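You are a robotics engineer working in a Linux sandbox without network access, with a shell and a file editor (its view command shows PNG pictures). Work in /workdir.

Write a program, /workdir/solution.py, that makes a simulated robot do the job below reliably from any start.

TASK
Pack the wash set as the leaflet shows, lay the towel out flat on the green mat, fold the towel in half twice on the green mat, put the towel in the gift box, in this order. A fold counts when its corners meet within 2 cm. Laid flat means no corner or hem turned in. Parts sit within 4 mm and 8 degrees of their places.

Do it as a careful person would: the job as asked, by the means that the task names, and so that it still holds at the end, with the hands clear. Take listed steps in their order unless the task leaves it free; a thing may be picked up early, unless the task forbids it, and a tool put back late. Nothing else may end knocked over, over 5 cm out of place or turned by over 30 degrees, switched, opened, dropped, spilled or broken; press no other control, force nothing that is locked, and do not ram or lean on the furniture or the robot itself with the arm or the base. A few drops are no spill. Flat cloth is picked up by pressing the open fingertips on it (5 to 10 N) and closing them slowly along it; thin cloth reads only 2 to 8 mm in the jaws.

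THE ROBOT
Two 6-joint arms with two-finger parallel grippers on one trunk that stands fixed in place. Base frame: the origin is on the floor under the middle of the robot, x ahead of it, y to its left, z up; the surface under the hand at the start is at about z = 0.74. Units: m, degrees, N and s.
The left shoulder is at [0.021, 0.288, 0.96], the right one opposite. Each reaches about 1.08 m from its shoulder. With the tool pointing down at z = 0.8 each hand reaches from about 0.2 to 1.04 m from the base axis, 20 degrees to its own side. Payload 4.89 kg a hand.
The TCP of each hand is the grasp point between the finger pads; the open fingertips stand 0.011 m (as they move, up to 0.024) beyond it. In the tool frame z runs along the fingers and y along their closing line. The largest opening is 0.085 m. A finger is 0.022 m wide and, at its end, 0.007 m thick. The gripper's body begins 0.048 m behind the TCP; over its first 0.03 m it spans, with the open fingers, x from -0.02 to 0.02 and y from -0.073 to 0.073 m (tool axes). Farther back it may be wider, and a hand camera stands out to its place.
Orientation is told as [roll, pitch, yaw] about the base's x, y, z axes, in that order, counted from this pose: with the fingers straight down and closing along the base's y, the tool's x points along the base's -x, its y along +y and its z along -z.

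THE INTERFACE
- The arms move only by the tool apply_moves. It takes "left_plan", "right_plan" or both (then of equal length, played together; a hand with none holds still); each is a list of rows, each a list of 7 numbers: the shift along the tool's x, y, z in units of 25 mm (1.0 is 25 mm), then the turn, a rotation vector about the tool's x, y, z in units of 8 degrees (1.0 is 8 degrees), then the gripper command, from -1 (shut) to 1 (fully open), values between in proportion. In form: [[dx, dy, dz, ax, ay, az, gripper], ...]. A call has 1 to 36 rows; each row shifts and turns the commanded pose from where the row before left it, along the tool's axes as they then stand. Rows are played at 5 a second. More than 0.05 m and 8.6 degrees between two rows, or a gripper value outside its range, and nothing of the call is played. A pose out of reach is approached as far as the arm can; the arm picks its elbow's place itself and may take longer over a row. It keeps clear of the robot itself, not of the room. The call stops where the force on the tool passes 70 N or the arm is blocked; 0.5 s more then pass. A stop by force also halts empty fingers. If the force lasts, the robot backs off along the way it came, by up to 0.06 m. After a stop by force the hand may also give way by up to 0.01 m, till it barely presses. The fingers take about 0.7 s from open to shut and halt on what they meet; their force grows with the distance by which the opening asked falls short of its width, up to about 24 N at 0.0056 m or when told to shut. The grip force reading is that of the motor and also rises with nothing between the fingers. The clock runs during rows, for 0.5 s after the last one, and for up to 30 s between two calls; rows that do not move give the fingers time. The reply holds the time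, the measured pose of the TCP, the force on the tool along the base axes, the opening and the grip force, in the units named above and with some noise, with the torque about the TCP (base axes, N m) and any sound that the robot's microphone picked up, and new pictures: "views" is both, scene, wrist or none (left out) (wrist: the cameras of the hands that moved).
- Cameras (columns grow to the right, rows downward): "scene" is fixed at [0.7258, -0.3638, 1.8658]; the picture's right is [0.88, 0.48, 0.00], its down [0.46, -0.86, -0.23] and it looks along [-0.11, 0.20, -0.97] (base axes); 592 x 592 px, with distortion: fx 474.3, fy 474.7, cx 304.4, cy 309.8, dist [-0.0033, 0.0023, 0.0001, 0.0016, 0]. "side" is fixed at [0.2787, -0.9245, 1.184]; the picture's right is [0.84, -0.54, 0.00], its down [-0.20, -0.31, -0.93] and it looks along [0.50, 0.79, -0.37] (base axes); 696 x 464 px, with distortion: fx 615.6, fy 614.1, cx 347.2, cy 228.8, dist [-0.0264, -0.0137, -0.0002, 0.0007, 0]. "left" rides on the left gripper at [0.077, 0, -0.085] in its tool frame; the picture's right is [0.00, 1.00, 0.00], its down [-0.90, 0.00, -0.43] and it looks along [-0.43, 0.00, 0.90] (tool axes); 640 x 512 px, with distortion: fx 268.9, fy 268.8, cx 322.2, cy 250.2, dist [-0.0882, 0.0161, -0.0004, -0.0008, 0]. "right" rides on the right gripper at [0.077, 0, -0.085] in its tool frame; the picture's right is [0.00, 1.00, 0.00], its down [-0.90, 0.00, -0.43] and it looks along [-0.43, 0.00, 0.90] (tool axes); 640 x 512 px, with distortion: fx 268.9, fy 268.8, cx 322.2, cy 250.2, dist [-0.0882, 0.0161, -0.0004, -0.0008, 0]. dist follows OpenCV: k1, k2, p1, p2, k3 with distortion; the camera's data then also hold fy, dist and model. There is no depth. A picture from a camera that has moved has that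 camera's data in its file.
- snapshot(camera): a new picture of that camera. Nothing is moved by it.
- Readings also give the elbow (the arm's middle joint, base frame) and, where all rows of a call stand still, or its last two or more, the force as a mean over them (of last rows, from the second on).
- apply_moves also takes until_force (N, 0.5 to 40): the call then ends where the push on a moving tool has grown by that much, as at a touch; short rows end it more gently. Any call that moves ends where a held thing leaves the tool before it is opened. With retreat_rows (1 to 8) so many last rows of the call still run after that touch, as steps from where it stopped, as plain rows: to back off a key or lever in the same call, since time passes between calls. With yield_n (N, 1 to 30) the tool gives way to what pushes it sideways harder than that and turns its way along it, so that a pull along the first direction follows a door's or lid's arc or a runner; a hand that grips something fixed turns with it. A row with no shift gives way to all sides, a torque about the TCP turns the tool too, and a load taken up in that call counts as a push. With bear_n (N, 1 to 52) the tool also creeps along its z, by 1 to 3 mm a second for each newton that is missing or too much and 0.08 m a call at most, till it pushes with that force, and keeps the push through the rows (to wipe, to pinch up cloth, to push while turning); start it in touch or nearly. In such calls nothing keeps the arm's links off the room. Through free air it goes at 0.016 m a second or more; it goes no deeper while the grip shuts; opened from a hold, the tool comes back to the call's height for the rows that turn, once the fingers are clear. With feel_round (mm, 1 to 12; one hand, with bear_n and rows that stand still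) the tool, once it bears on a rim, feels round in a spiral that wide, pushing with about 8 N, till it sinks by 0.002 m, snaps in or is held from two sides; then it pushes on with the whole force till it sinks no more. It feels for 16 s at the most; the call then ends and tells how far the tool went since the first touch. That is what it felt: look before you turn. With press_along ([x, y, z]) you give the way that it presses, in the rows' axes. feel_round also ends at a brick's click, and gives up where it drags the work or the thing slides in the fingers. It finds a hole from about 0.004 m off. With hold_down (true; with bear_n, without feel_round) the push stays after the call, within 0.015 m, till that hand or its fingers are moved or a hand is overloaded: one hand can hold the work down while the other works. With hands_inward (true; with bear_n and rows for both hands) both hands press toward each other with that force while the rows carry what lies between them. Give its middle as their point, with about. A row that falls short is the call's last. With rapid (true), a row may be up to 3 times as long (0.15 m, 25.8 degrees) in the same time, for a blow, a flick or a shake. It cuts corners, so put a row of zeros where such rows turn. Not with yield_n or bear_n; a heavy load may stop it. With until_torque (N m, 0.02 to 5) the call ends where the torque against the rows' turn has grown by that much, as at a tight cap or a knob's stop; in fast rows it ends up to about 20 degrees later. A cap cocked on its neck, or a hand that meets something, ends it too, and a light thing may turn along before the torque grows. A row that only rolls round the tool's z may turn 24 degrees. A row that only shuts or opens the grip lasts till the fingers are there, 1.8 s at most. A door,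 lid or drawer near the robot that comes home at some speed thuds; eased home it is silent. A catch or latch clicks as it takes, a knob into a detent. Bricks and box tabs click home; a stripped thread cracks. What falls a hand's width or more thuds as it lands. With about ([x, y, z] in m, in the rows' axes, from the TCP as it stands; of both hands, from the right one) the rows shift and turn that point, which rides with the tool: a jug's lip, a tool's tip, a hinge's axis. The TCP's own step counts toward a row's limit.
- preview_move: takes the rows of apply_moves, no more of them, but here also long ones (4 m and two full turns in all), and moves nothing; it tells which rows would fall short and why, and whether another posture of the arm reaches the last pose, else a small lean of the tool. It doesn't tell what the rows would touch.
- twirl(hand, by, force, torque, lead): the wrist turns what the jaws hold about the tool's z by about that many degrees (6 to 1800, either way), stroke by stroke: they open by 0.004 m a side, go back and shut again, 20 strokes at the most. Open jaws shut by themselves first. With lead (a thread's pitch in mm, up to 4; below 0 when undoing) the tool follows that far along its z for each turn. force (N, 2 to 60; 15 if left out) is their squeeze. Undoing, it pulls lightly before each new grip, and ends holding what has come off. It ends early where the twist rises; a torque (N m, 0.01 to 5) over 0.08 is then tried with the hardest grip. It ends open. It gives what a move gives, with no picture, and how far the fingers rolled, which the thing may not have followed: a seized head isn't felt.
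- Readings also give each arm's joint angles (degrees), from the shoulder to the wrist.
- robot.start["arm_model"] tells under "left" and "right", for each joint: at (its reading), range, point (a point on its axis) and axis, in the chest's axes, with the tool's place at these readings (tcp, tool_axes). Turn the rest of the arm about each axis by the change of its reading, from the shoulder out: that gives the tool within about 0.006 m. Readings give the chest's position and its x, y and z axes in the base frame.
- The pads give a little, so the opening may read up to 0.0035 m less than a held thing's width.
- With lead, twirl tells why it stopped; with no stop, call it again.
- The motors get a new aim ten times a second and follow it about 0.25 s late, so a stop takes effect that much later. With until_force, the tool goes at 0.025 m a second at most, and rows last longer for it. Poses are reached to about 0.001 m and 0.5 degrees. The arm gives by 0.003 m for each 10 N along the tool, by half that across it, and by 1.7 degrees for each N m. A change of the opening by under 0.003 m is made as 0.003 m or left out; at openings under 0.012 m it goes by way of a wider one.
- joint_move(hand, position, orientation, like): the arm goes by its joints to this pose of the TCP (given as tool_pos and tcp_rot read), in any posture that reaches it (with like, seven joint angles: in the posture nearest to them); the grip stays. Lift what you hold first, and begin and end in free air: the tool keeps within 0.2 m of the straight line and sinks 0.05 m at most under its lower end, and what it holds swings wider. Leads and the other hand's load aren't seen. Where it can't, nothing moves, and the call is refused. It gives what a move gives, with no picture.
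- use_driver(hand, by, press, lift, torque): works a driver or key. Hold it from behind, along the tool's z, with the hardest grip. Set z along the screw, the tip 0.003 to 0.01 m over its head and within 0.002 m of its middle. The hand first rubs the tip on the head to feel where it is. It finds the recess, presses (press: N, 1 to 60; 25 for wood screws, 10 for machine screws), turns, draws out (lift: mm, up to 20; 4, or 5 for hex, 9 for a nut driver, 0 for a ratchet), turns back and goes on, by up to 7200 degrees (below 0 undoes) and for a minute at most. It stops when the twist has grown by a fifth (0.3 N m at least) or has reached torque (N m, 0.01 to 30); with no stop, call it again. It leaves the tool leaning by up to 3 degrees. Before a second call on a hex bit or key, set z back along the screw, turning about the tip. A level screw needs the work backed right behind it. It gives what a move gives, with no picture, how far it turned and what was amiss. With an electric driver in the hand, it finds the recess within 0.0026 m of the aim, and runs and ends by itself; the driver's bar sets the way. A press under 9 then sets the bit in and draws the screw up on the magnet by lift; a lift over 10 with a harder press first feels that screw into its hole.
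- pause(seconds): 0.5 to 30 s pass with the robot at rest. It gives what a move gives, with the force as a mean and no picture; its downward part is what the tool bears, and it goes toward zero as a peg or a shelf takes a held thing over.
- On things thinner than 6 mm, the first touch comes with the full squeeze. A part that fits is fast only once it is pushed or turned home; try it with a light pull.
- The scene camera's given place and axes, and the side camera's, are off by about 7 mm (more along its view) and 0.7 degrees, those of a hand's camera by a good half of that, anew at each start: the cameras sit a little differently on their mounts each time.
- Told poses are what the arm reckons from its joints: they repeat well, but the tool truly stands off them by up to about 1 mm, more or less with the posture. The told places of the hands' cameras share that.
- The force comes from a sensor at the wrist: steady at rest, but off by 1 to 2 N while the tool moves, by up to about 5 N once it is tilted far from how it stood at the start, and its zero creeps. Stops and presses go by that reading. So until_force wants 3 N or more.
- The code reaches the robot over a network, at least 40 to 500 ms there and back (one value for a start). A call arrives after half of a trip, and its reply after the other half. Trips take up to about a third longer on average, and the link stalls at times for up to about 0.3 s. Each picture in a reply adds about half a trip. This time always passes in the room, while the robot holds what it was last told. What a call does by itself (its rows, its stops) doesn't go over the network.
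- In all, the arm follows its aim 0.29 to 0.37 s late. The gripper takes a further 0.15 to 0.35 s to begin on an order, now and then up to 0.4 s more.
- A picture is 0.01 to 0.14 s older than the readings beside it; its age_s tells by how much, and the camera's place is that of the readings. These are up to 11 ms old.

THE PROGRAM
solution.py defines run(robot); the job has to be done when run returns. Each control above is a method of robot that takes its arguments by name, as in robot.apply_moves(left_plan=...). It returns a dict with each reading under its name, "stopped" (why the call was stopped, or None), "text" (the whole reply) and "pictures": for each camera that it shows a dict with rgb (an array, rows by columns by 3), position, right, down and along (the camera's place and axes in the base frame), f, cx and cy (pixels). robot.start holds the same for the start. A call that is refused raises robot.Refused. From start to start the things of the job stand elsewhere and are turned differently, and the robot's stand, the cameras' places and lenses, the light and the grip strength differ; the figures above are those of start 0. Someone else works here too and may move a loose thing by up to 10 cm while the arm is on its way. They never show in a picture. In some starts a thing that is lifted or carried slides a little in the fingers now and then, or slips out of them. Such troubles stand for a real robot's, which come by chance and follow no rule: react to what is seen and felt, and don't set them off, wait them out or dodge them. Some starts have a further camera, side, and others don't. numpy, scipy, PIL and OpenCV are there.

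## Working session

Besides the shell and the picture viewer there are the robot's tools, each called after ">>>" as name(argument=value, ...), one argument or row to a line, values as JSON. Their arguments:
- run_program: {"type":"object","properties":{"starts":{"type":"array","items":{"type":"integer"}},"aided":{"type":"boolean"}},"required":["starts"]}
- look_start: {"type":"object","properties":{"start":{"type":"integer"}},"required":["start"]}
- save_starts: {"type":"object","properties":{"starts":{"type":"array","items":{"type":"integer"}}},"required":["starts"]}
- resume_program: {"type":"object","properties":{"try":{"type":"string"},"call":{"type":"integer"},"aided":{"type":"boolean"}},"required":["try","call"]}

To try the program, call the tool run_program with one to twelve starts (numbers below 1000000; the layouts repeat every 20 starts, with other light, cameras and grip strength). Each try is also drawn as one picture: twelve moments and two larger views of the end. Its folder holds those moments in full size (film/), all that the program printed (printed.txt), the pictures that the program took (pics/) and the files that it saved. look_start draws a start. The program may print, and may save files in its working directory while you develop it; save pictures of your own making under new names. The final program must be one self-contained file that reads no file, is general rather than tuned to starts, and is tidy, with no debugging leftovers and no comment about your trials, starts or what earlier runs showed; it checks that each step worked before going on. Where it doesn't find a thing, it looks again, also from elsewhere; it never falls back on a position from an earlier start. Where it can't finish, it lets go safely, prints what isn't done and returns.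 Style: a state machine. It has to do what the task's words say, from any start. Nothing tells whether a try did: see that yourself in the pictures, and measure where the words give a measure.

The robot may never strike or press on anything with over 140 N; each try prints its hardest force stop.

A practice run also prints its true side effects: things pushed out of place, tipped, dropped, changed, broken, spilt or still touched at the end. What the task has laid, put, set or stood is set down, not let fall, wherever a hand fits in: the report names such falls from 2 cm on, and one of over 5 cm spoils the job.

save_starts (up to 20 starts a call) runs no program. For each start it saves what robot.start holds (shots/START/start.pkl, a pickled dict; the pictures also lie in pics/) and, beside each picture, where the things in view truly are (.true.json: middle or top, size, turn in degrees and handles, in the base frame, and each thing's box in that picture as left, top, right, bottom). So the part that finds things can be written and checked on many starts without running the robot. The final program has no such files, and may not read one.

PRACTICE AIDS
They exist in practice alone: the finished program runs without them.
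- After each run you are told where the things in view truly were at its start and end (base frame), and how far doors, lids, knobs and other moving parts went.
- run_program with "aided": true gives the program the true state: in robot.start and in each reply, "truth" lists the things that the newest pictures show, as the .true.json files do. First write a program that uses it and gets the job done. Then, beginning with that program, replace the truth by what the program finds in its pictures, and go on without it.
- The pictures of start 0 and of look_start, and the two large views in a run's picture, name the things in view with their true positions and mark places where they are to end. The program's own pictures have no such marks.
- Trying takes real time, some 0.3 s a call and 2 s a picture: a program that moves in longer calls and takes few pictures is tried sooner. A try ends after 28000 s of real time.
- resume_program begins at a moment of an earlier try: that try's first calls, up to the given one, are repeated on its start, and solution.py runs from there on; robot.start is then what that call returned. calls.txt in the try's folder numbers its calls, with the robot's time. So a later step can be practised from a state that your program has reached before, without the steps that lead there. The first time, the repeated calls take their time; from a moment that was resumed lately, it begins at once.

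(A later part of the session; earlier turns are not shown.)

```bash
cd /workdir; cat src/e_cloth.py src/g_towel.py
```

```text
# ---------------------------------------------------------------- seeing the towel

TOWEL = 0.30
LAYER = 0.006
TABLE_EDGE = -0.22        # the table's near edge, counted from the mat's middle


class Outline:
    """The towel's outline from above: points 2 mm apart, anticlockwise."""

    def __init__(self, points):
        points = gaussian_filter1d(points, 1.5, axis=0, mode='wrap')
        area = cv2.contourArea(points.astype(np.float32), True)
        ring = np.vstack([points, points[:1]])[::1 if area > 0 else -1]
        run = np.concatenate([[0], np.cumsum(np.linalg.norm(np.diff(ring, axis=0), axis=1))])
        self.points = np.stack([np.interp(np.arange(0, run[-1], 0.002), run, column) for column in ring.T], axis=1)
        self.area = abs(area)
        moments = cv2.moments(self.points.astype(np.float32) * 1000)
        self.middle = np.array([moments['m10'], moments['m01']]) / moments['m00'] / 1000

    def vertices(self, span=7):
        """Index and turning angle of each outward corner."""
        before = self.points - np.roll(self.points, span, axis=0)
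        after = np.roll(before, -span, axis=0)
        angle = wrap(np.degrees(np.arctan2(*after.T[::-1]) - np.arctan2(*before.T[::-1])))
        peaks = (angle > 25) & (angle >= maximum_filter1d(angle, 2 * span + 1, mode='wrap'))
        return [(i, angle[i]) for i in np.flatnonzero(peaks)]

    def inward(self, i, span=15):
        """The direction that halves the corner at this index."""
        legs = self.points[[i - span, (i + span) % len(self.points)]] - self.points[i]
        return unit(unit(legs[0]) + unit(legs[1]))

    def near_hem(self):
        """Right and left end of the best straight stretch that faces the robot, or None."""
        best = (0.06, None)
        for (i, _), (k, _) in itertools.permutations(self.vertices(), 2):
            stretch = np.roll(self.points, -i, axis=0)[:(k - i) % len(self.points) + 1]
            left, right = stretch[0], stretch[-1]
            length, skew = np.linalg.norm(left - right), abs(wrap(heading(left - right) - 90))
            bow = abs((stretch - right) @ left_of(unit(left - right))).max()
            score = length - 4 * max(bow - 0.007, 0) - skew / 400
            if 0.17 < length < 1.05 * TOWEL and skew < 55 and score > best[0]:
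                best = (score, (right, left))
        return best[1]

    def edge(self, point, inward):
        """Where a finger that comes along `inward` toward this point meets the cloth."""
        offsets = self.points - point
        lane = (abs(offsets @ left_of(inward)) < 0.01) & (np.linalg.norm(offsets, axis=1) < 0.06)
        return point + inward * (offsets[lane] @ inward).min(initial=0.06)

    def corners(self):
        """Near right, far right, far left and near left corner, taking the shape for a rectangle."""
        yaw = wrap(cv2.minAreaRect(self.points.astype(np.float32) * 1000)[2], 90)
        return np.array([self.points[(self.points @ direction(yaw + angle)).argmax()] for angle in (-135, -45, 45, 135)])

    def sides(self):
        """Lengths of the right, far, left and near side."""
        corners = self.corners()
        return np.linalg.norm(np.roll(corners, -1, axis=0) - corners, axis=1)

    def folds(self):
        """0, 1 or 2 for the shape of a flat, a halved or a quartered towel; None for any other."""
        sides = self.sides() / TOWEL
        if self.area < 0.9 * (sides[0] + sides[2]) * (sides[1] + sides[3]) / 4 * TOWEL ** 2:
            return None
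        whole, half = sides > 0.943, (sides > 0.4) & (sides < 0.57)
        if whole.all() and self.area > 0.94 * TOWEL ** 2:
            return 0
        if half[::2].all() and whole[1::2].all():
            return 1
        return 2 if half.all() else None

    def crease(self, ahead):
        """Pose of the middle of the far or else the left side, facing outward, and the length behind it."""
        first, second, third, fourth = np.roll(self.corners(), 0 if ahead else -1, axis=0)
        way = (second + third - first - fourth) / 2
        return np.array([*(second + third) / 2, heading(unit(way) - left_of(unit(third - second)))]), np.linalg.norm(way)

    def depth(self, point):
        """How far inside the outline a point lies."""
        return cv2.pointPolygonTest(self.points.astype(np.float32), tuple(point), True)

    def agrees(self, view, point, z):
        """Whether this view shows the cloth round a point where the outline has it."""
        grid = grid_round(point, (0.036, 0.036), 0.002)
        depth = np.apply_along_axis(self.depth, -1, grid)
        telling = (abs(depth) > 0.008) & view.shows(view.project(at_height(grid, z)))
        return (telling & ((depth > 0) != cloth_mask(view, grid, z))).sum() <= 0.1 * telling.sum()


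def cloth_mask(view, grid, z):
    """Which points of a level grid are yellower than the table."""
    rgb = view.plan(cv2.GaussianBlur(view.rgb.astype(np.float32), (0, 0), 0.6), grid, z)
    red, blue = np.moveaxis(chroma(rgb), -1, 0)
    warm = (red > -0.02) & (rgb[..., 0] > 40) & (view.plan(view.hidden, grid, z) == 0)
    yellow = -red - blue
    wood = np.percentile(yellow[warm], 20) if warm.any() else 0.0
    return warm & (yellow > min(wood + 0.25, 0.55))


def find_towel(view, mat, z, box):
    """The outline of the largest yellow patch on the table, taken to lie at height z, or None."""
    view.hide(body_of(ITEMS['soap'], seat(box, 'soap')), 2)
    grid = to_base(mat, grid_round((0.055, 0.03), (0.27, 0.54), 0.001))
    mask = cloth_mask(view, grid, z).astype(np.uint8)
    disc = cv2.getStructuringElement(cv2.MORPH_ELLIPSE, (5, 5))
    mask = cv2.morphologyEx(cv2.morphologyEx(mask, cv2.MORPH_OPEN, disc), cv2.MORPH_CLOSE, disc)
    contours, _ = cv2.findContours(mask, cv2.RETR_EXTERNAL, cv2.CHAIN_APPROX_NONE)
    largest = max(contours, key=cv2.contourArea, default=None)
    if largest is None or cv2.contourArea(largest) < 8000:
        return None
    return Outline(grid[largest[:, 0, 1], largest[:, 0, 0]])


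# ---------------------------------------------------------------- the job: the towel

PINCH = 0.045             # opening at which a hem is pinched, and so the length that it rolls up
CLEAR = 0.002             # room between the fingertips and cloth that they pass over
LEAD = 0.043              # how far a pinched hem reaches beyond the fingertips once it is stroked out
ARC = ((0.06, 0.3), (0.25, 0.8), (0.5, 1.0), (0.72, 0.7), (0.88, 0.25), (1.0, 0.0))   # shares of way and height
OVERHANG = 0.023          # how far the folded towel's open edge is slid over the table's edge


def poised(hand, xy, z, R, width=0.0, axis=None):
    """A target with the fingertips over xy, their lowest corner at height z.

    The hand leans away from the shoulder, if need be about a given axis, as far as its reach demands.
    """
    across = at_height(-left_of(unit(xy - SHOULDER[hand][:2])), 0.0)
    axis = across if axis is None else axis * np.copysign(1, axis @ across)
    for lean in range(0, 51, 2):
        Q = turn(axis, lean) @ R
        drop = 0.011 * abs(Q[2, 0]) + (width / 2 + 0.007) * abs(Q[2, 1])
        p = tcp_for(at_height(xy, z + drop), Q, width)
        if within_reach(hand, p, Q, 0.797):
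            break
    return p, Q, width


def scooping(place, x, z, tilt, width):
    """A target that leans along the x of a pose on the table, with the lower fingertip at (x, 0, z)."""
    R = turn(UP, place[2]) @ turn((0, -1, 0), tilt) @ tool(-90)
    gap = max(width, 0.012)
    return tcp_for(at_height(to_base(place, (x, 0)), z) + R[:, 1] * gap / 2, R, gap), R, width


def jaws_along(inward, yaw):
    """The yaw, near the given one, at which the jaws close along this direction."""
    return yaw + wrap(heading(inward) - 90 - yaw, 180)


@dataclass
class Hold:
    """A place on the cloth's edge and the way in which a hand takes it."""
    point: np.ndarray
    inward: np.ndarray
    yaw: float


class Job(Rescuer):
    """Spreads, folds and packs the towel once the wash set is in the box."""

    def __init__(self, robot):
        super().__init__(robot)
        self.mat = self.towel = None
        self.crease = self.length = self.overhang = None
        self.lay_aim = np.array([-0.012, -0.002])
        self.flat = self.turned = self.boxed = self.doubted = False
        self.folded = self.spreads = 0

    def after_packing(self):
        self.arms.rise('right', 0.95)
        return self.find_mat

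    def find_mat(self):
        """Looks at the mat from several sides, to learn both its place and the left camera's."""
        arms = self.arms
        count = self.attempt('find the mat', 4)
        spot = to_base(self.box, (-0.1 - 0.05 * (count % 2), 0.4 + 0.06 * count))
        arms.move(step(left=poised('left', spot, 1.04, tool(), OPEN), right=PARKED['right']))
        views = [arms.look('left')]
        rough, score = search_mark(views[0], MAT, spot + (0.05, 0), (0.36, 0.4))
        if score < 0.4:
            return self.find_mat
        for x, y, z, yaw in ((-0.1, -0.06, 0.93, 50), (-0.04, 0.06, 0.95, -60), (-0.03, 0.22, 1.02, 0)):
            arms.go('left', poised('left', to_base(rough, (x, y)), z, tool(yaw), OPEN))
            views.append(arms.look('left'))
        self.mat, mount, share = fit_mark(views, MAT, rough, (0.014, 0.008, 0.005, 0.003), calibrate=True)
        if share < 0.5:
            return self.find_mat
        arms.mount['left'] = mount
        return self.judge_towel

    def look_at_towel(self, ahead):
        """Takes the towel's outline from above; looks from elsewhere if it isn't in the picture's middle."""
        arms = self.arms
        waiting = (at_height(to_base(self.mat, (-0.24, -0.36)), 1.0), tool(45), OPEN)
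        aside = 0.05 - 0.04 * self.folded if self.towel else 0.26
        for other in (0.25, 0.0, 0.4, -0.1, 0.1, 0.0):
            lookout = poised('left', to_base(self.mat, (ahead, aside)), 1.04, tool(), OPEN)
            arms.move(step(left=lookout, right=waiting, speed=0.24))
            self.towel = find_towel(arms.look('left'), self.mat, self.cloth_top(), self.box)
            if self.towel:
                other = max(to_local(self.mat, self.towel.middle)[1], -0.1)
                if abs(other - aside) < 0.16:
                    return
            aside = other
        raise Failed('could not find the towel')

    def cloth_top(self):
        return MAT_TOP + LAYER * (2 ** self.folded - 0.5)

    def ground(self, xy):
        return MAT_TOP if within(to_local(self.mat, xy), (0, 0), MAT_HALF) else TABLE

    def near_box(self, points, margin):
        return within(to_local(self.box, points), (0, 0), BOX_HALF + margin)

    def judge_towel(self):
        """Checks what the last step has made of the towel and chooses the next by its shape."""
        self.look_at_towel(-0.01 - 0.025 * self.folded)
        folds, local = self.towel.folds(), to_local(self.mat, self.towel.points)
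        if self.near_box(self.towel.points, -0.02).any():
            return self.unfold
        if (local[:, 0] < TABLE_EDGE + 0.009).sum() > 25:
            return self.draw_back
        if folds == 0 and (abs(local) < MAT_HALF).all():
            self.flat, self.folded, self.spreads = True, 0, 0
            return self.fold_first
        if folds and folds <= self.folded:
            self.folded = folds
            if folds == 2:
                self.crease, self.length = self.towel.crease(self.turned)
                return self.slide_out
            return self.draw_near if local[:, 0].max() > 0.06 else self.fold_second
        if self.folded and folds != 0:
            return self.unfold
        self.flat, self.folded = False, 0
        if folds == 0:
            self.lay_aim = np.clip(self.lay_aim - 0.3 * to_local(self.mat, self.towel.middle), -0.02, 0.02)
        hem = self.towel.near_hem()
        handy = hem and to_local(self.mat, hem[0])[1] < 0.0 and self.handy(self.near_holds(*hem))
        return self.spread if handy and (self.spreads < 2 or folds == 0) else self.drag

    def over(self, hand, hold, z):
        """The target with one finger over the cloth and the other, lower, just beside its edge."""
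        inward = at_height(hold.inward, 0.0)
        rise = 0.003 * 2 ** self.folded + self.ground(hold.point + hold.inward * PINCH) - self.ground(hold.point)
        R = turn(np.cross(inward, UP), math.degrees(rise / PINCH)) @ tool(hold.yaw)
        return poised(hand, hold.point + hold.inward * (PINCH / 2 - 0.002), z, R, PINCH, inward)

    def handy(self, holds):
        """Whether the hands reach these holds and have room there beside the box."""
        targets = {hand: self.over(hand, hold, MAT_TOP + 0.07) for hand, hold in holds.items()}
        return all(within_reach(hand, p, R) and R[2, 2] < -0.85 and not self.near_box(holds[hand].point, 0.038)
                   for hand, (p, R, _) in targets.items())

    def pinch(self, holds):
        """Presses one finger on the cloth and lets the other sweep its edge up against it."""
        arms = self.arms
        above, near = ({hand: self.over(hand, hold, MAT_TOP + z) for hand, hold in holds.items()}
                       for z in (0.07, 0.002 + 0.0035 * 2 ** self.folded))
        arms.move(step(**above, speed=0.24))
        self.doubted = not self.doubted and not all(self.towel.agrees(arms.look(hand), hold.point, self.cloth_top())
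                                                    for hand, hold in holds.items())
        if self.doubted or not arms.arrived(above):
            return False
        arms.move(step(**near, speed=0.1))
        return self.gather(holds)

    def gather(self, hands, press=7):
        """Shuts the jaws slowly while they press on the cloth; lifts them off if they got none."""
        arms = self.arms
        for _ in range(4):
            count = round(max(arms.gap(hand) for hand in hands) / 0.005) + 1
            plans = {}
            for hand in hands:
                widths = np.linspace(arms.gap(hand), min(arms.gap(hand), 0.013 * 2 ** (self.folded / 2)), count)
                plans[hand] = ([[0, 0, 0, 0, 0, 0, grip_command(widths[0])]] * 4
                               + [[0.004 * (-1) ** i, 0, 0, 0, 0, 0, grip_command(w)] for i, w in enumerate(widths[1:])]
                               + [[0, 0, 0, 0, 0, 0, -1]] * 3)
                arms.opening[hand] = 0.0
            if arms.play(plans, bear_n=press):
                break
        if self.has_cloth(hands):
            return True
        self.let_go(hands)
        return False

    def has_cloth(self, hands):
        return all(0.002 < self.arms.gap(hand) < 0.026 for hand in hands)

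    def tips(self, hand):
        p, R = self.arms.pose(hand)
        return (p + R[:, 2] * tip_reach(self.arms.gap(hand)))[:2]

    def convey(self, *legs):
        """Moves with cloth in the jaws; False as soon as a hand has lost it."""
        hands = [hand for hand in HANDS if legs[0][hand]]
        self.arms.move(*legs)
        return not self.arms.reading['stopped'] and self.has_cloth(hands)
< truncated lines 304-328 >
...ners if angle > 55 or count < 2]
        holds = [hold for hold in holds if self.handy({'left': hold})]
        if not holds or count % 4 == 3:
            return self.unfold
        hold = holds[count // 4 % len(holds)]
        if self.pinch({'left': hold}):
            start = self.tips('left')
            path = [(start - 0.02 * hold.inward, 0.765, hold.yaw)]
            route = [(0.07, 0.0, 0.765, 0), (-0.035, -0.115, 0.76, -35), (-0.05, -0.13, 0.75, -35)]
            self.spreads = 0
            if to_local(self.mat, start)[1] < 0.0 or count > 1:
                path = [(start, 0.9, hold.yaw)]
                route = [(0.04, 0.15, 1.13, 0), (0.07, 0.28, 1.13, 0), (0.07, 0.17, 0.92, 0)] + route
            path += [(to_base(self.mat, (x, y)), z, yaw) for x, y, z, yaw in route]
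            self.arms.go('left', *[poised('left', xy, z, tool(yaw)) for xy, z, yaw in path], speed=0.15)
            self.let_go(['left'])
        return self.judge_towel

    def near_holds(self, right, left):
        """Holds for both hands at the ends of a hem that faces the robot."""
        along = unit(left - right)
        inward = -left_of(along)
        return {hand: Hold(self.towel.edge(end - SIDE[hand] * 0.015 * along, inward), inward,
                           jaws_along(inward, -90 * SIDE[hand])) for hand, end in (('right', right), ('left', left))}

    def spread(self):
        """Lets the towel hang by a hem and draws it flat over the table's edge."""
        count = self.attempt('lay the towel flat', 14)
        holds = self.near_holds(*self.towel.near_hem())
        pinched = self.pinch(holds)
        self.spreads += not self.doubted
        if not pinched:
            return self.judge_towel
        start = {hand: self.tips(hand) for hand in HANDS}
        span = np.linalg.norm(start['left'] - start['right'])
        right = self.lay_aim[1] - (span / 2 if count else TOWEL / 2 - 0.017)
        last = self.lay_aim[0] + TOWEL / 2 - LEAD

        def ends(x):
            return {hand: (to_base(self.mat, (x, right + span * (hand == 'left'))), self.mat[2] - 90 * SIDE[hand])
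                    for hand in HANDS}

        def leg(x, z, **pace):
            return step(**{hand: poised(hand, xy, z, tool(yaw)) for hand, (xy, yaw) in ends(x).items()}, **pace)
        lift = step(**{hand: poised(hand, start[hand], 0.8, tool(holds[hand].yaw)) for hand in HANDS}, speed=0.12)
        landing = (leg(last - 0.03, 0.757, speed=0.12), leg(last, MAT_TOP + LAYER + CLEAR, speed=0.08))
        if not self.convey(lift, leg(-0.16, 0.98), leg(TABLE_EDGE - 0.07, 1.0), leg(TABLE_EDGE - 0.06, 0.88, speed=0.15),
                           leg(TABLE_EDGE + 0.02, 0.81, speed=0.15), leg(-0.05, 0.775, speed=0.15), *landing):
            self.arms.move(*landing)
        self.stroke_out(ends(last), direction(self.mat[2]), 1)
        return self.judge_towel

    def fold_over(self, holds, goals, outward, height):
        """Carries the pinched edge in an arc to the opposite edge and strokes it out there.

        If a hand loses the cloth on the way, the edge is laid back where it was.
        """
        layers = 2 ** (self.folded + 1)
        start = {hand: self.tips(hand) for hand in holds}
        yaws = {hand: jaws_along(outward, hold.yaw) for hand, hold in holds.items()}

        def leg(share, rise):
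            return step(**{hand: poised(hand, start[hand] + share * (goals[hand] - start[hand]),
                                        MAT_TOP + layers * LAYER + CLEAR + rise * height,
                                        tool(hold.yaw + share * (yaws[hand] - hold.yaw)))
                           for hand, hold in holds.items()}, speed=0.12)
        carried = self.convey(*[leg(*station) for station in ARC[:4]])
        if carried and layers == 2:
            # The thicker the pinch, the more hem is rolled up in it.
            goals = {hand: xy - outward * np.clip(4 * (self.arms.gap(hand) - 0.0048), -0.008, 0.008)
                     for hand, xy in goals.items()}
        if carried and self.convey(*[leg(*station) for station in ARC[4:]]):
            self.stroke_out({hand: (goals[hand], yaws[hand]) for hand in holds}, outward, layers)
            self.folded += 1
        else:
            self.arms.move(leg(0.25, 0.6), leg(0, 0))
            self.stroke_out({hand: (start[hand], hold.yaw) for hand, hold in holds.items()}, -outward, layers // 2)

    def fold_first(self):
        """Folds the near hem onto the far one with both hands."""
        self.attempt('fold the towel', 6)
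        near_right, far_right, far_left, near_left = self.towel.corners()
        holds = self.near_holds(near_right, near_left)
        if self.pinch(holds):
            along = unit(far_left - far_right)
            outward = -left_of(along)
            half = np.linalg.norm(self.tips('left') - self.tips('right')) / 2
            goals = {hand: (far_left + far_right) / 2 + (SIDE[hand] * half - 0.004) * along
                     - (LEAD + 0.005 * (hand == 'left')) * outward for hand in HANDS}
            self.fold_over(holds, goals, outward, 0.08)
        return self.judge_towel

    def draw_near(self):
        """Slides the halved towel toward the robot with both hands, so that they can work on it upright."""
        self.attempt('slide the towel nearer', 5)
        arms = self.arms
        near_right, _, _, near_left = self.towel.corners()
        along = unit(near_left - near_right)
        spots = {hand: (near_right + near_left) / 2 + 0.1 * SIDE[hand] * along - 0.035 * left_of(along) for hand in HANDS}
        arms.move(*[step(**{hand: poised(hand, spots[hand], z, tool()) for hand in HANDS}, speed=speed)
                    for z, speed in ((0.82, 0.24), (MAT_TOP + 2 * LAYER + CLEAR, 0.1))])
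        rest, plans = [0, 0, 0, 0, 0, 0, -1], {}
        for hand in HANDS:
            way = at_height(to_base(self.mat, (-0.115, 0.1 * SIDE[hand])) - spots[hand], 0.0) @ arms.aim[hand][1]
            plans[hand] = [rest] * 5 + [[*(way / 12 / 0.025), 0, 0, 0, -1]] * 12 + [rest]
        arms.play(plans, bear_n=3.5)
        arms.move(step(**{hand: (arms.aim[hand][0] + 0.07 * UP, None, None) for hand in HANDS}, speed=0.12))
        return self.judge_towel

    def fold_second(self):
        """Folds the left end onto the right one with the left hand."""
        self.attempt('fold the towel again', 5)
        near_right, far_right, far_left, near_left = self.towel.corners()
        outward = unit(far_right + near_right - far_left - near_left)
        point = self.towel.edge(far_left + 0.05 * unit(near_left - far_left), outward)
        holds = {'left': Hold(point, outward, jaws_along(outward, 0))}
        self.turned = False
        if self.pinch(holds):
            opposite = self.towel.edge(far_right + 0.047 * unit(near_right - far_right), -outward)
            self.fold_over(holds, {'left': opposite - 0.0455 * outward}, outward, 0.06)
        return self.judge_towel

    def slide(self, goal, spin=0.0):
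        """Presses the open left hand on the towel's middle and slides that to the goal, turning it on the way."""
        arms, middle, width = self.arms, self.towel.middle, 0.075
        yaw = self.mat[2] - spin
        arms.go('left', poised('left', middle, 0.82, tool(yaw), width), speed=0.24)
        arms.go('left', poised('left', middle, MAT_TOP + 4 * LAYER + CLEAR, tool(yaw), width), speed=0.08)
        rest = (None, None, None)
        arms.move(step(left=rest, rows=5),
                  step(left=(at_height(goal, arms.aim['left'][0][2]), tool(self.mat[2]), None), speed=0.05,
                       rows=round(abs(spin) / 6.5) + 1), step(left=rest), bear_n=5)
        arms.shift('left', 0.06 * UP, speed=0.1)

    def draw_back(self):
        """Slides a towel that hangs over the table's edge back onto the mat."""
        self.attempt('get the towel back on the mat', 5)
        self.slide(self.towel.middle + 0.09 * direction(self.mat[2]))
        return self.judge_towel

    def slide_out(self):
        """Turns the folded towel's open edge to the robot and slides it a little over the table's edge."""
        self.attempt('slide the towel to the edge of the table', 8)
        goal = np.array([*to_base(self.mat, (TABLE_EDGE - OVERHANG + self.length, -0.07)), self.mat[2]])
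        self.slide(to_base(goal, to_local(self.crease, self.towel.middle)), 1.04 * wrap(goal[2] - self.crease[2]))
        self.turned = True
        return self.check_overhang

    def check_overhang(self):
        self.look_at_towel(-0.11)
        width = self.towel.sides()[1]
        self.crease, on_table = self.towel.crease(self.turned)
        if not (0.4 < width / TOWEL < 0.57 and self.towel.area > 0.88 * width * on_table):
            return self.judge_towel
        self.overhang = TABLE_EDGE - to_local(self.mat, to_base(self.crease, (-self.length, 0)))[0]
        if abs(self.overhang - OVERHANG) > 0.009 or abs(wrap(self.crease[2] - self.mat[2])) > 10:
            return self.slide_out
        return self.take_packet

    def take_packet(self):
        """Takes the overhanging edge by its faces, with one finger from below, and lifts the towel."""
        arms = self.arms
        count = self.attempt('take the folded towel', 5)
        edge = np.array([*to_base(self.crease, (self.overhang - self.length - 0.006, 0)), self.crease[2]])
        slant = 47 - count
        below = scooping(edge, -0.034, 0.711, slant, OPEN)
        arms.move(step(left=PARKED['left'], right=scooping(edge, -0.034, 0.85, 45, OPEN), speed=0.24))
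        arms.go('right', below, speed=0.15)
        if arms.arrived({'right': below}):
            arms.go('right', scooping(edge, 0, 0.711, slant, OPEN), speed=0.025, until_force=6)
            arms.move(step(right=scooping(edge, 0, MAT_TOP + CLEAR, 40, OPEN), speed=0.03),
                      *[step(right=scooping(edge, 0, MAT_TOP + CLEAR, 40, width), rows=4)
                        for width in (0.06, 0.035, 0.012, 0.0)])
            lift = [step(right=scooping(edge, x, z, tilt, 0.0), speed=0.1)
                    for x, z, tilt in ((0.015, 0.785, 40), (0.05, 0.83, 45), (0.095, 0.875, 45), (0.105, 0.935, 45))]
            if self.has_cloth(['right']) and self.convey(*lift):
                return self.lay_packet
            arms.grip('right', OPEN)
        arms.shift('right', -0.03 * arms.aim['right'][1][:, 2], 0.14 * UP, speed=0.1)
        return self.check_overhang

    def lay_packet(self):
        """Checks where the box is and lays the packet on its floor, creased edge first."""
        arms = self.arms
        count, before = self.attempt('reach the gift box with the towel', 10), self.box
        bed = np.array([*to_base(self.box, (self.overhang + 0.006 - self.length / 2, 0.063)), self.box[2]])

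        def leg(x, z, width=0.0, **pace):
            return step(right=scooping(bed, x, z, 45, width), **pace)
        if not self.convey(leg(0.03, 0.935 + 0.03 * (count % 2), speed=0.12), leg(0.03, 0.935 + 0.03 * (count % 2))):
            return self.judge_towel
        hanging = arms.pose('right')[0] + list(itertools.product((-0.03, 0.04), (-0.08, 0.08), (0.01, -0.15)))
        seen = self.track_box(arms.look('right'), [hanging])
        if np.linalg.norm(self.box[:2] - before[:2]) > 0.008 or not seen and count < 2:
            return self.lay_packet
        self.convey(*[leg(x, z, speed=0.08)
                      for x, z in ((0.1, 0.93), (0.1, 0.873), (0.068, 0.828), (0.031, 0.792), (0, 0.777))])
        arms.move(leg(0, 0.777, 0.05, rows=5), leg(0, 0.777, 0.05, rows=3), leg(-0.035, 0.812, 0.05, speed=0.04),
                  leg(-0.045, 0.87, 0.05, speed=0.12))
        return self.check_packet

    def check_packet(self):
        arms = self.arms
        for x in (-0.01, -0.06, 0.03):
            arms.go('right', poised('right', to_base(self.box, (x, 0.07)), 0.98, tool(), OPEN))
            towel = find_towel(arms.look('right'), self.mat, self.cloth_top(), self.box)
            if towel and towel.folds() == 2 and within(to_local(self.box, towel.points), (0, 0), BOX_HALF).all():
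                self.boxed = True
                return self.withdraw
        return self.judge_towel

    def unfold(self):
        """Starts afresh with a towel that is badly folded or placed: lifts it by its top layer onto the mat."""
        arms = self.arms
        count = self.attempt('get the towel open again', 7)
        self.flat, self.folded, self.spreads = False, 0, 0
        spots = grid_round(self.towel.middle, (0.1, 0.1), 0.01).reshape(-1, 2)
        free = ~self.near_box(spots, 0.04) | within(to_local(self.box, spots), (0, 0.08), (0.05, 0.05))
        spot = max(spots[free], key=self.towel.depth, default=self.towel.middle)
        hand = 'right' if to_local(self.mat, spot)[1] < -0.1 else 'left'
        R, width = tool(self.box[2] + 90 * SIDE[hand]), 0.036 + 0.005 * (count % 3)
        arms.move(step(**{other: PARKED[other] for other in HANDS if other != hand}),
                  step(**{hand: poised(hand, spot, 0.92, R, width)}),
                  step(**{hand: poised(hand, spot, 0.82, R, width)}, speed=0.1))
        arms.go(hand, poised(hand, spot, MAT_TOP, R, width), speed=0.025, until_force=3)
        if self.gather([hand], 4):
            path = [(spot, 1.1)] + [(to_base(self.mat, (x, y)), z) for x, y, z in
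                                    ((-0.06, -0.02, 1.1), (-0.06, -0.02, 0.95), (-0.09, 0.12, 0.775))]
            arms.go(hand, *[poised(hand, xy, z, R) for xy, z in path], speed=0.15)
            self.let_go([hand])
        arms.rise(hand, 0.95)
        return self.judge_towel

    def withdraw(self):
        for hand in HANDS:
            self.arms.rise(hand, 0.95)
        self.arms.move(step(**PARKED))

    def give_up(self, reason):
        """Sets down whatever a hand holds, clears the hands away and tells what is left to do."""
        arms = self.arms
        left = [f'pack the {name}' for name in ITEMS if name not in self.packed]
        left += [what for what, done in (('lay the towel flat', self.flat), ('fold the towel twice', self.folded == 2),
                                         ('put the towel in the gift box', self.boxed)) if not done]
        print(f'Stopped: {reason}. Not done: {", ".join(left) or "clear the hands away"}.')
        try:
            for hand in HANDS:
                if 0.002 < arms.gap(hand) and arms.opening[hand] < arms.gap(hand) - 0.002:
                    arms.go(hand, (at_height(arms.aim[hand][0], TABLE + 0.035), None, None), speed=0.025, until_force=4)
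                    arms.grip(hand, min(arms.gap(hand) + 0.02, OPEN))
            self.withdraw()
        except arms.robot.Refused as refusal:
            print(f'The hands could not be cleared away: {refusal}')


def run(robot):
    job = Job(robot)
    state = job.find_box
    try:
        while state:
            state = state()
    except (Failed, robot.Refused) as reason:
        job.give_up(reason)
    else:
        print('The wash set and the folded towel are in the gift box.')
```

```bash
cd /workdir; ls dev; cat dev/dbg.py dev/full.py dev/n3.py dev/top.py dev/rs.py dev/tl.py dev/lib.py dev/crop.py dev/t35.py dev/t36.py
```

```text
base0.py
cam.py
crop.py
cy.py
cyc.py
dbg.py
e1.py
e2.py
e3.py
e4.py
e5.py
e6.py
e7.py
full.py
g_towel_014.py
g_towel_016.py
g_towel_018.py
ik.py
lib.py
meas.py
mk.py
mock.py
mont.py
moved.py
n3.py
p1.py
p2.py
rs.py
seq.py
t1.py
t10.py
t11.py
t12.py
t13.py
t14.py
t15.py
t16.py
t17.py
t18.py
t19.py
t2.py
t20.py
t21.py
t22.py
t23.py
t24.py
t25.py
t26.py
t27.py
t28.py
t29.py
t3.py
t30.py
t31.py
t32.py
t33.py
t34.py
t35.py
t36.py
t4.py
t5.py
t6.py
t7.py
t8.py
t9.py
tl.py
top.py
tow.py
tr.py
v1.py
v2.py
v3.py
v4.py
v5.py
v6.py
w1.py
ws.py
wt.py
import time as _time, pickle as _pickle
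_LOG=open('log.txt','w'); _T0=_time.time(); _print=print
def log(*a):
    _LOG.write(' '.join(str(np.round(x,4).tolist()) if isinstance(x,(np.ndarray,float)) else str(x) for x in a)+'\n'); _LOG.flush()
def print(*a):
    log('PRINT',*a); _print(*a)
_play=Arms.play
def _play2(s,plans,**o):
    import sys
    f=sys._getframe(1)
    while f.f_code.co_name in ('move','go','grip','shift','rise'): f=f.f_back
    r=_play(s,plans,**o); L=s.reading
    log(f"  [{f.f_code.co_name}] t={L['t']:.1f}/{_time.time()-_T0:.0f}",*[f"{h[0]} p={L[h+'_tool_pos']} r={L[h+'_tcp_rot']} F={L[h+'_force']} gap={L[h+'_finger_gap']} gf={L[h+'_grip_force']}" for h in plans],(L['stopped'] or '')[:170])
    _TXT.write(L['text']+'\n=====\n'); _TXT.flush()
    return r
_TXT=open('texts.txt','w')
Arms.play=_play2
_look=Arms.look; _N=[0]; TRUTH={}; _META=[]
class _Spy:
    def __init__(s,r): s.r=r; s.start=r.start
    def __getattr__(s,k): return getattr(s.r,k)
    def snapshot(s,camera):
        rep=s.r.snapshot(camera=camera); T=rep.get('truth',[]); T=T['things'] if isinstance(T,dict) else T
        for t in T: TRUTH[t['name']+('_top' if 'top' in t else '')]=t
        if 'towel' in [t['name'] for t in T] and TAG[0].startswith('T'): log('   towel',TRUTH['towel']['own_corners'],TRUTH['towel']['lies_open'])
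        return rep
def _look2(s,camera):
    v=_look(s,camera); _N[0]+=1
    _META.append(dict(tag=TAG[0],camera=camera,mount=s.mount.get(camera,np.zeros(6)),truth=dict(TRUTH),reading={k:v for k,v in s.reading.items() if k not in('pictures','text','truth','arm_model')}))
    _pickle.dump(_META,open('meta.pkl','wb'))
    log('  look',_N[0],camera,TAG[0])
    return v
Arms.look=_look2
def _fmt(r):
    if isinstance(r,tuple): return '('+','.join(_fmt(x) for x in r)+')'
    if isinstance(r,np.ndarray):
        if r.shape==(3,3): return 'R'+str(np.round(rotation_vector(r),1).tolist())
        return str(np.round(r,4).tolist()) if r.size<13 else f'arr{r.shape}'
    if isinstance(r,(float,np.floating)): return f'{r:.3f}'
    return str(r)[:150]
def spy(owner,name):
    f=owner[name] if isinstance(owner,dict) else getattr(owner,name)
    def g(*a,**k):
        r=f(*a,**k); log('   ',name,_fmt(r)); return r
    if isinstance(owner,dict): owner[name]=g
    else: setattr(owner,name,g)
TAG=['']
TN={'mug':'tooth mug','shampoo':'shampoo bottle','shower gel':'shower gel bottle','toothpaste':'toothpaste tube','toothbrush':'travel toothbrush','soap':'guest soap','floss':'floss pack'}
for _n in ('fit_mark','search_mark','plan_grasp'): spy(globals(),_n)
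spy(Finder,'standing'); spy(Outline,'agrees'); spy(Outline,'folds'); spy(Packer,'track_box')
_rf=Finder.refine
def _rf2(s,pose,reach):
    r=_rf(s,pose,reach)
    if TAG[0].split()[0] in('approach','check_seat'): log('    refine',s.item.bands[0][2],(r[0][0]-pose[0])*1000,r[1])
    return r
Finder.refine=_rf2
_fi=fit_item
def fit_item(*a,**k):
    r=_fi(*a,**k)
    if TAG[0].startswith('carry'): log('    held',np.round(r[0][0]*1000,1),np.round(rotation_vector(r[0][1]),1),r[1])
    return r
_ft=find_towel
def find_towel(*a):
    o=_ft(*a)
    if o: log('    outline',round(o.area/0.09,3),o.sides(),o.corners())
    return o
_pn=Job.pinch
def _pn2(s,holds,*a):
    r=_pn(s,holds,*a); log('    PINCH',r,[s.arms.gap(h) for h in holds]); return r
Job.pinch=_pn2
def run(robot):
    j=Job(_Spy(robot)); state=j.find_box; seq=[]; last=''
    if 'variant' in globals(): P.update(variant()); log('PARAM',P)
    try:
        if 'begin' in globals(): state=begin(j,robot)
        while state:
            n=state.__name__
            if n!='judge_towel': last=n
            TAG[0]='T'+last if len(j.packed)==7 or j.mat is not None else n+' '+str(j.name)
            log('STATE',n,j.name); seq.append(n); state=state()
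    except (Failed,robot.Refused) as e: j.give_up(e)
    from collections import Counter
    usual=dict(find_box=1,calibrate=1,survey=1,choose_item=8,approach=7,take=7,carry=7,insert=7,set_down=7,check_seat=7)
    print(' '.join(f'{k}*{v}' for k,v in Counter(seq).items() if v!=usual.get(k,1) and k!='judge_towel'))
NTOP=3
_rng=np.random.default_rng(int(_time.time()*1e6)%2**31)
_carry=Packer.carry; _TOP=set(_rng.choice(list(ITEMS),NTOP,replace=False,p=np.array([3,1,3,2,2,1.5,1.5])/14))
def carry(s):
    if s.name in _TOP:
        _TOP.discard(s.name); a=s.arms; log('TOPPLE',s.name); _print('topple',s.name)
        a.shift('right',.025*UP,speed=.1); R=a.aim['right'][1]
        sign=1 if _rng.random()<.25 else -1
        axis=R[:,1]*np.sign(R[:,1]@(0,-1,0.)+1e-9)*sign*-1
        a.go('right',(None,turn(UP,_rng.uniform(-50,50))@turn(axis,30 if s.name not in('mug','soap','floss') else 48)@R,None),speed=.1)
        a.grip('right',OPEN); a.rise('right',CRUISE); a.go('right',(None,tool(),None))
        return s.lost
    return _carry(s)
Packer.carry=carry
Job.after_packing=lambda s:None
spy(Finder,'lying'); spy(Packer,'confirm'); spy(Packer,'seize')
"""compact log of the packing: rs.py run_start [from_line_regex]"""
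import sys,re,pickle,numpy as np
from lib import TN
for r in sys.argv[1:]:
    M=pickle.load(open(f'/workdir/runs/{r}/meta.pkl','rb')); out=[]; name=None; cur=''; on=0; last=None
    for l in open(f'/workdir/runs/{r}/log.txt'):
        w=l.split()
        if w[0]=='STATE':
            st=w[1]; name=' '.join(w[2:])
            if st in('survey','approach','find_clearing') : out.append(cur); cur=''
            if st not in('choose_item','take','carry','set_down'): cur+=' '+st+(':'+name if st in('approach','find_clearing') else '')
        elif w[0]=='TOPPLE': cur+=' TOPPLE'
        elif w[0] in('confirm','seize') and w[1]=='False': cur+=' !'+w[0]
        elif w[0]=='lying': cur+=' L'+l.strip().split(',')[-1][:4]
        elif w[0]=='standing': cur+=' s'+l.strip().split(',')[-1][1:4]
        elif w[0]=='refine' and st=='check_seat': cur+=' '+w[-1][:4]
        elif w[0].startswith('[') and 'stopped' in l and not(w[0] in('[insert]','[set_down]','[put_down]') and 'as was asked' in l):
            cur+=' '+w[0]+('LEFT' if 'left the tool' in l else 'touch z=%s'%re.search(r'p=\[.*?, .*?, (.*?)\]',l).group(1))
        elif w[0]=='[seize]' and 'gf=0.' not in l: cur+=' g'+re.search(r'gap=0.0(\d+)',l).group(1)
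        elif w[0]=='look' and st=='pick_up':
            t=M[int(w[1])-1]['truth'].get(TN[name]); cur+=f" #{w[1]}@{t['centre']}"
        elif w[0]=='look' and st=='stand_up': cur+=f' #{w[1]}'
    out.append(cur); print('==',r)
    for o in out:
        if re.fullmatch(r' approach:[\w ]+? g\d+ insert check_seat 0\.\d+',o) or o==last or not o: continue
        print(o[:260]); last=o
from lib import *
r=sys.argv[1]; last={}
for i,(m,p) in enumerate(load(r)):
    for n in sys.argv[2:]:
        t=m['truth'].get(TN.get(n,n))
        if t and (n not in last or np.linalg.norm(np.subtract(t['centre'],last[n]))>.002): print(i+1,m['tag'],'|',n,t['centre'],t['yaw']); last[n]=t['centre']
import sys,os,glob,pickle,json,time
sys.path.insert(0,'/workdir/dev')
for _f in sorted(glob.glob('/workdir/src/[a-g]_*.py')): exec(compile(open(_f).read(),_f,'exec'))
from cam import start,loadpic,pics,grid,label,save,ortho
from tr import truth
TN={'mug':'tooth mug','shampoo':'shampoo bottle','shower gel':'shower gel bottle','toothpaste':'toothpaste tube','toothbrush':'travel toothbrush','soap':'guest soap','floss':'floss pack'}
def tbox(s):
    m=truth(s%20)['green mat_top']['top']; return np.array([m[0]+.055,m[1]-.385,0.])
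def tplaces(s):
    T=truth(s%20); return {n:np.array([*T[k]['centre'][:2],T[k]['yaw']]) for n,k in TN.items() if k in T}
def load(run):
    """pictures of a run made with dbg.py: list of (meta, picture)"""
    M=pickle.load(open(f'/workdir/runs/{run}/meta.pkl','rb'))
    P=[p for p in pics(run) if not os.path.basename(p).startswith('000_')]
    return [(m,p) for m,p in zip(M,P)]
def ttp(m,n): t=m['truth'][TN[n]]; return np.array([*t['centre'][:2],t['yaw']])
def mview(m,p,mount=None):
    v=View(loadpic(p),m['mount'] if mount is None else mount); r=m['reading']; h=m['camera']
    if h in HANDS:
        v.tool=(np.array(r[h+'_tool_pos']),orientation(r[h+'_tcp_rot'])); v.gap=r[h+'_finger_gap']; v.hide(finger_hulls(v.tool,v.gap),3)
    return v
def overlay(v,item,pose,size=270,zoom=2,col=(255,0,0)):
    P,N=outline_of(item,pose,v); uv=v.project(pose[0]+P@pose[1].T); c=v.project(pose[0]+pose[1][:,2]*item.height*.6)
    o=c-size/2/zoom; M=np.array([[zoom,0,-o[0]*zoom],[0,zoom,-o[1]*zoom]],float)
    im=cv2.warpAffine(v.rgb,M,(size,size),flags=cv2.INTER_CUBIC)
    for q in ((uv-o)*zoom)[::2]:
        x,y=np.round(q).astype(int)
        if 0<=x<size and 0<=y<size: im[y,x]=col
    return im
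def recal(r):
    f=f'/tmp/cal_{r}.pkl'
    if not os.path.exists(f):
        L=load(r); V=[View(loadpic(p)) for m,p in L if m['tag']=='run:cal' and m['camera']=='right']
        pickle.dump(fit_mark(V,insert_mark(POCKETS),tbox(int(r.split('start')[1])),(.009,.006,.004,.002,.002),True),open(f,'wb'))
    return pickle.load(open(f,'rb'))
def runs_of(k): return sorted(os.path.basename(d) for d in glob.glob(f'/workdir/runs/{k}_*'))
def white_of(r):
    L=load(r); box,mount,_=recal(r); v=View(loadpic([p for m,p in L if m['tag']=='run:cal'][3]),mount)
    return chroma(np.median(v.plan(v.rgb,grid_round(box[:2]+[.03,-.11],(.008,.04),.002),INSERT_TOP).reshape(-1,3),0))
import sys; sys.path.insert(0,'/workdir/dev')
from lib import *
def crop(r,k,name,size=230,zoom=1.6):
    m,p=load(r)[k-1]; v=mview(m,p); c=v.project(np.array(m['truth'][TN[name]]['centre'])); o=c-size/2/zoom
    return label(cv2.warpAffine(v.rgb,np.array([[zoom,0,-o[0]*zoom],[0,zoom,-o[1]*zoom]],float),(size,size),flags=cv2.INTER_CUBIC),f'{r[9:]} #{k} {m["tag"][:7]}')
if __name__=='__main__':
  ims=[crop('020_start3',k,'toothpaste') for k in(36,37,38,40,41,44)]+[crop('020_start4',k,'soap') for k in(6,59,60,61,64,67)]+[crop('020_start13',k,'soap') for k in(6,57,58,59,62,64)]
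  save('a',grid(ims,6))
from lib import *
def case(r):
    s=int(r.split('start')[1]); box=tbox(s)
    if os.path.exists(f'/workdir/runs/{r}/meta.pkl'):
        L=load(r); mount=[m for m,p in L if m['tag'].startswith('survey')][0]['mount']; cal=[p for m,p in L if m['tag'].startswith('calibrate')]
        S=[mview(m,p) for m,p in L if m['tag'].startswith('survey')]
    else:
        P=[p for p in pics(r,'right') if not os.path.basename(p).startswith('000_')]; cal=P[:4]
        _,mount,_=fit_mark([View(loadpic(p)) for p in cal],insert_mark(POCKETS),box,(.009,.006,.004,.002,.002),True); S=[]
        for p in P[4:]:
            c=loadpic(p)
            if abs(c['position'][2]-1.07)<.004:
                v=View(c,mount); v.hide(finger_hulls((np.array(c['position'])+(.077,0,-.085),tool()),.043 if len(S)>2 else .085),3); S.append(v)
    v=View(loadpic(cal[2]),mount)
    white=chroma(np.median(v.plan(v.rgb,to_base(box,grid_round((0.025,-0.11),(0.006,0.04),0.002)),INSERT_TOP),axis=(0,1)))
    return box,white,S
if __name__=='__main__':
  ims=[]
  for r in ('015_start2','019_start112'):
    box,white,S=case(r); spots=to_base(box,grid_round((-0.06,0.02),(0.21,0.33),0.006))
    for k in (0,2,3,4):
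        V=S[3*k:3*k+3]; f=Finder(ITEMS['shower gel'],V,white); t=time.time(); a=f.standing(spots); t1=time.time(); b=f.lying(spots)
        mid=b[0][0]+b[0][1][:,2]*.046
        print(r,k,'stand %.2f lie %.2f'%(a[1],b[1]),np.round(mid,4),round(heading(b[0][1][:,2])),round(t1-t),round(time.time()-t1))
        if k in(2,4): ims+=[overlay(v,f.item,b[0],200,2) for v in V]
  save('a',grid(ims,6))
import sys; sys.path.insert(0,'/workdir/dev')
from lib import *
def white_run(r):
    L=load(r); mount=[m for m,p in L if m['tag'].startswith('survey')][0]['mount']; cal=[p for m,p in L if m['tag'].startswith('calibrate')]
    v=View(loadpic(cal[2]),mount)
    return chroma(np.median(v.plan(v.rgb,to_base(tbox(int(r.split('start')[1])),grid_round((0.025,-0.11),(0.006,0.04),0.002)),INSERT_TOP),axis=(0,1)))
if __name__=='__main__':
  r='020_start3'; L=load(r); w=white_run(r)
  for k in (5,6,7,38,40,41,44):
    m,p=L[k-1]; v=mview(m,p); t=m['truth']['toothpaste tube']; c=np.array(t['centre']); pose=upright([*c[:2],t['yaw']],c[2]-.053)
    f=Finder(ITEMS['toothpaste'],[v],w); P,N,isw=f.skin; P=pose[0]+P@pose[1].T; N=N@pose[1].T; fr=((v.position-P)*N).sum(1)/np.linalg.norm(v.position-P,axis=1)>.25
    rgb=v.sample(v.rgb,v.project(P)[None])[0]; ch=chroma(rgb)-w
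    print(k,'blue',np.median(rgb[fr&~isw],0),np.round(np.median(ch[fr&~isw],0),2),'white',np.median(rgb[fr&isw],0),np.round(np.median(ch[fr&isw],0),2),'match %.2f'%f.match(pose[0][None],pose[1])[0],'merit %.2f'%f.refine(pose,1)[1])
```

```bash
cd /workdir; sed -n 185,215p src/g_towel.py; ls runs | sed 's/_start.*//' | uniq -c | tr '\n' ' '; grep -h -B1 -A0 "held" runs/020_start9/log.txt | head -30
```

```text
        hands = [hand for hand in HANDS if legs[0][hand]]
        self.arms.move(*legs)
        return not self.arms.reading['stopped'] and self.has_cloth(hands)

    def let_go(self, hands):
        arms = self.arms
        opened = {hand: (arms.aim[hand][0] + 0.001 * UP, None, PINCH) for hand in hands}
        arms.move(step(**opened), step(**opened, rows=3),
                  step(**{hand: (arms.aim[hand][0] + 0.07 * UP, None, None) for hand in hands}, speed=0.1))

    def stroke_out(self, ends, outward, layers):
        """Opens the jaws on a hem that is rolled back over the cloth, and strokes it out flat."""
        z, width = MAT_TOP + layers * LAYER + CLEAR, 0.024 * layers ** 0.3

        def leg(way, lift, **pace):
            return step(**{hand: poised(hand, xy + way * outward, z + lift, tool(yaw), width)
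                           for hand, (xy, yaw) in ends.items()}, **pace)
        way = 0.048 + width / 2
        self.arms.move(leg(0, 0), leg(0, 0, rows=3), leg(way / 2, 0, speed=0.05), leg(way, 0, speed=0.05),
                       leg(way - 0.01, 0.06, speed=0.12))

    def drag(self):
        """Pulls the heap open over the mat by its rightmost corner; lifts it first if that way is too short."""
        count = self.attempt('pull the towel open', 12)
        towel = self.towel
        corners = sorted(towel.vertices(), key=lambda corner: towel.points[corner[0], 1] - min(corner[1], 90) / 900)
        holds = [Hold(towel.points[i] + 0.002 * towel.inward(i), towel.inward(i), jaws_along(towel.inward(i), 0))
                 for i, angle in corners if angle > 55 or count < 2]
        holds = [hold for hold in holds if self.handy({'left': hold})]
        if not holds or count % 4 == 3:
            return self.unfold
      1 002       4 003       4 004       6 005      10 006       8 007       8 008       8 009       2 010       4 011       8 012      10 013      12 014      12 015      12 016       2 017      12 018       3 019       8 020   look 10 right carry shampoo
    held [-0.0, -0.0, -0.1] [-0.0, 1.0, 0.0] 0.5034429
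    held [-0.6, -0.0, -1.3] [0.1, 0.6, 0.0] 0.51851994
--
  look 14 right carry mug
    held [1.0, -0.5, -0.2] [0.1, 0.3, 0.0] 0.46400625
    held [0.9, -0.5, -1.5] [0.1, -0.9, 0.0] 0.48682985
--
  look 22 right carry toothpaste
    held [-0.3, 0.3, -0.0] [0.7, -0.7, -0.8] 0.44558373
    held [1.9, -0.1, -6.2] [-0.1, -4.8, 0.2] 0.4998949
--
  look 33 right carry shower gel
    held [-0.5, -0.1, -0.1] [0.1, 0.8, 0.0] 0.4987337
    held [-0.9, -0.0, -0.9] [0.1, 0.6, 0.0] 0.50465995
--
  look 39 right carry shower gel
    held [-0.2, 0.1, 0.1] [0.2, -0.0, 0.0] 0.51973754
    held [0.1, 0.1, 1.0] [0.2, 0.4, 0.0] 0.5279155
--
  look 46 right carry toothbrush
    held [-0.0, 0.0, -0.0] [0.0, 0.3, 0.2] 0.5234879
    held [-0.7, -0.1, -2.3] [0.1, -0.4, 0.1] 0.5339147
--
  look 50 right carry floss
    held [0.0, -0.3, -0.1] [0.7, 0.0, -0.0] 0.4430276
    held [0.2, -2.4, -5.3] [2.5, 0.3, 0.5] 0.5235505
--
  look 61 right carry soap
    held [-0.6, 1.2, -0.1] [-0.5, -0.0, -0.0] 0.4652573
```

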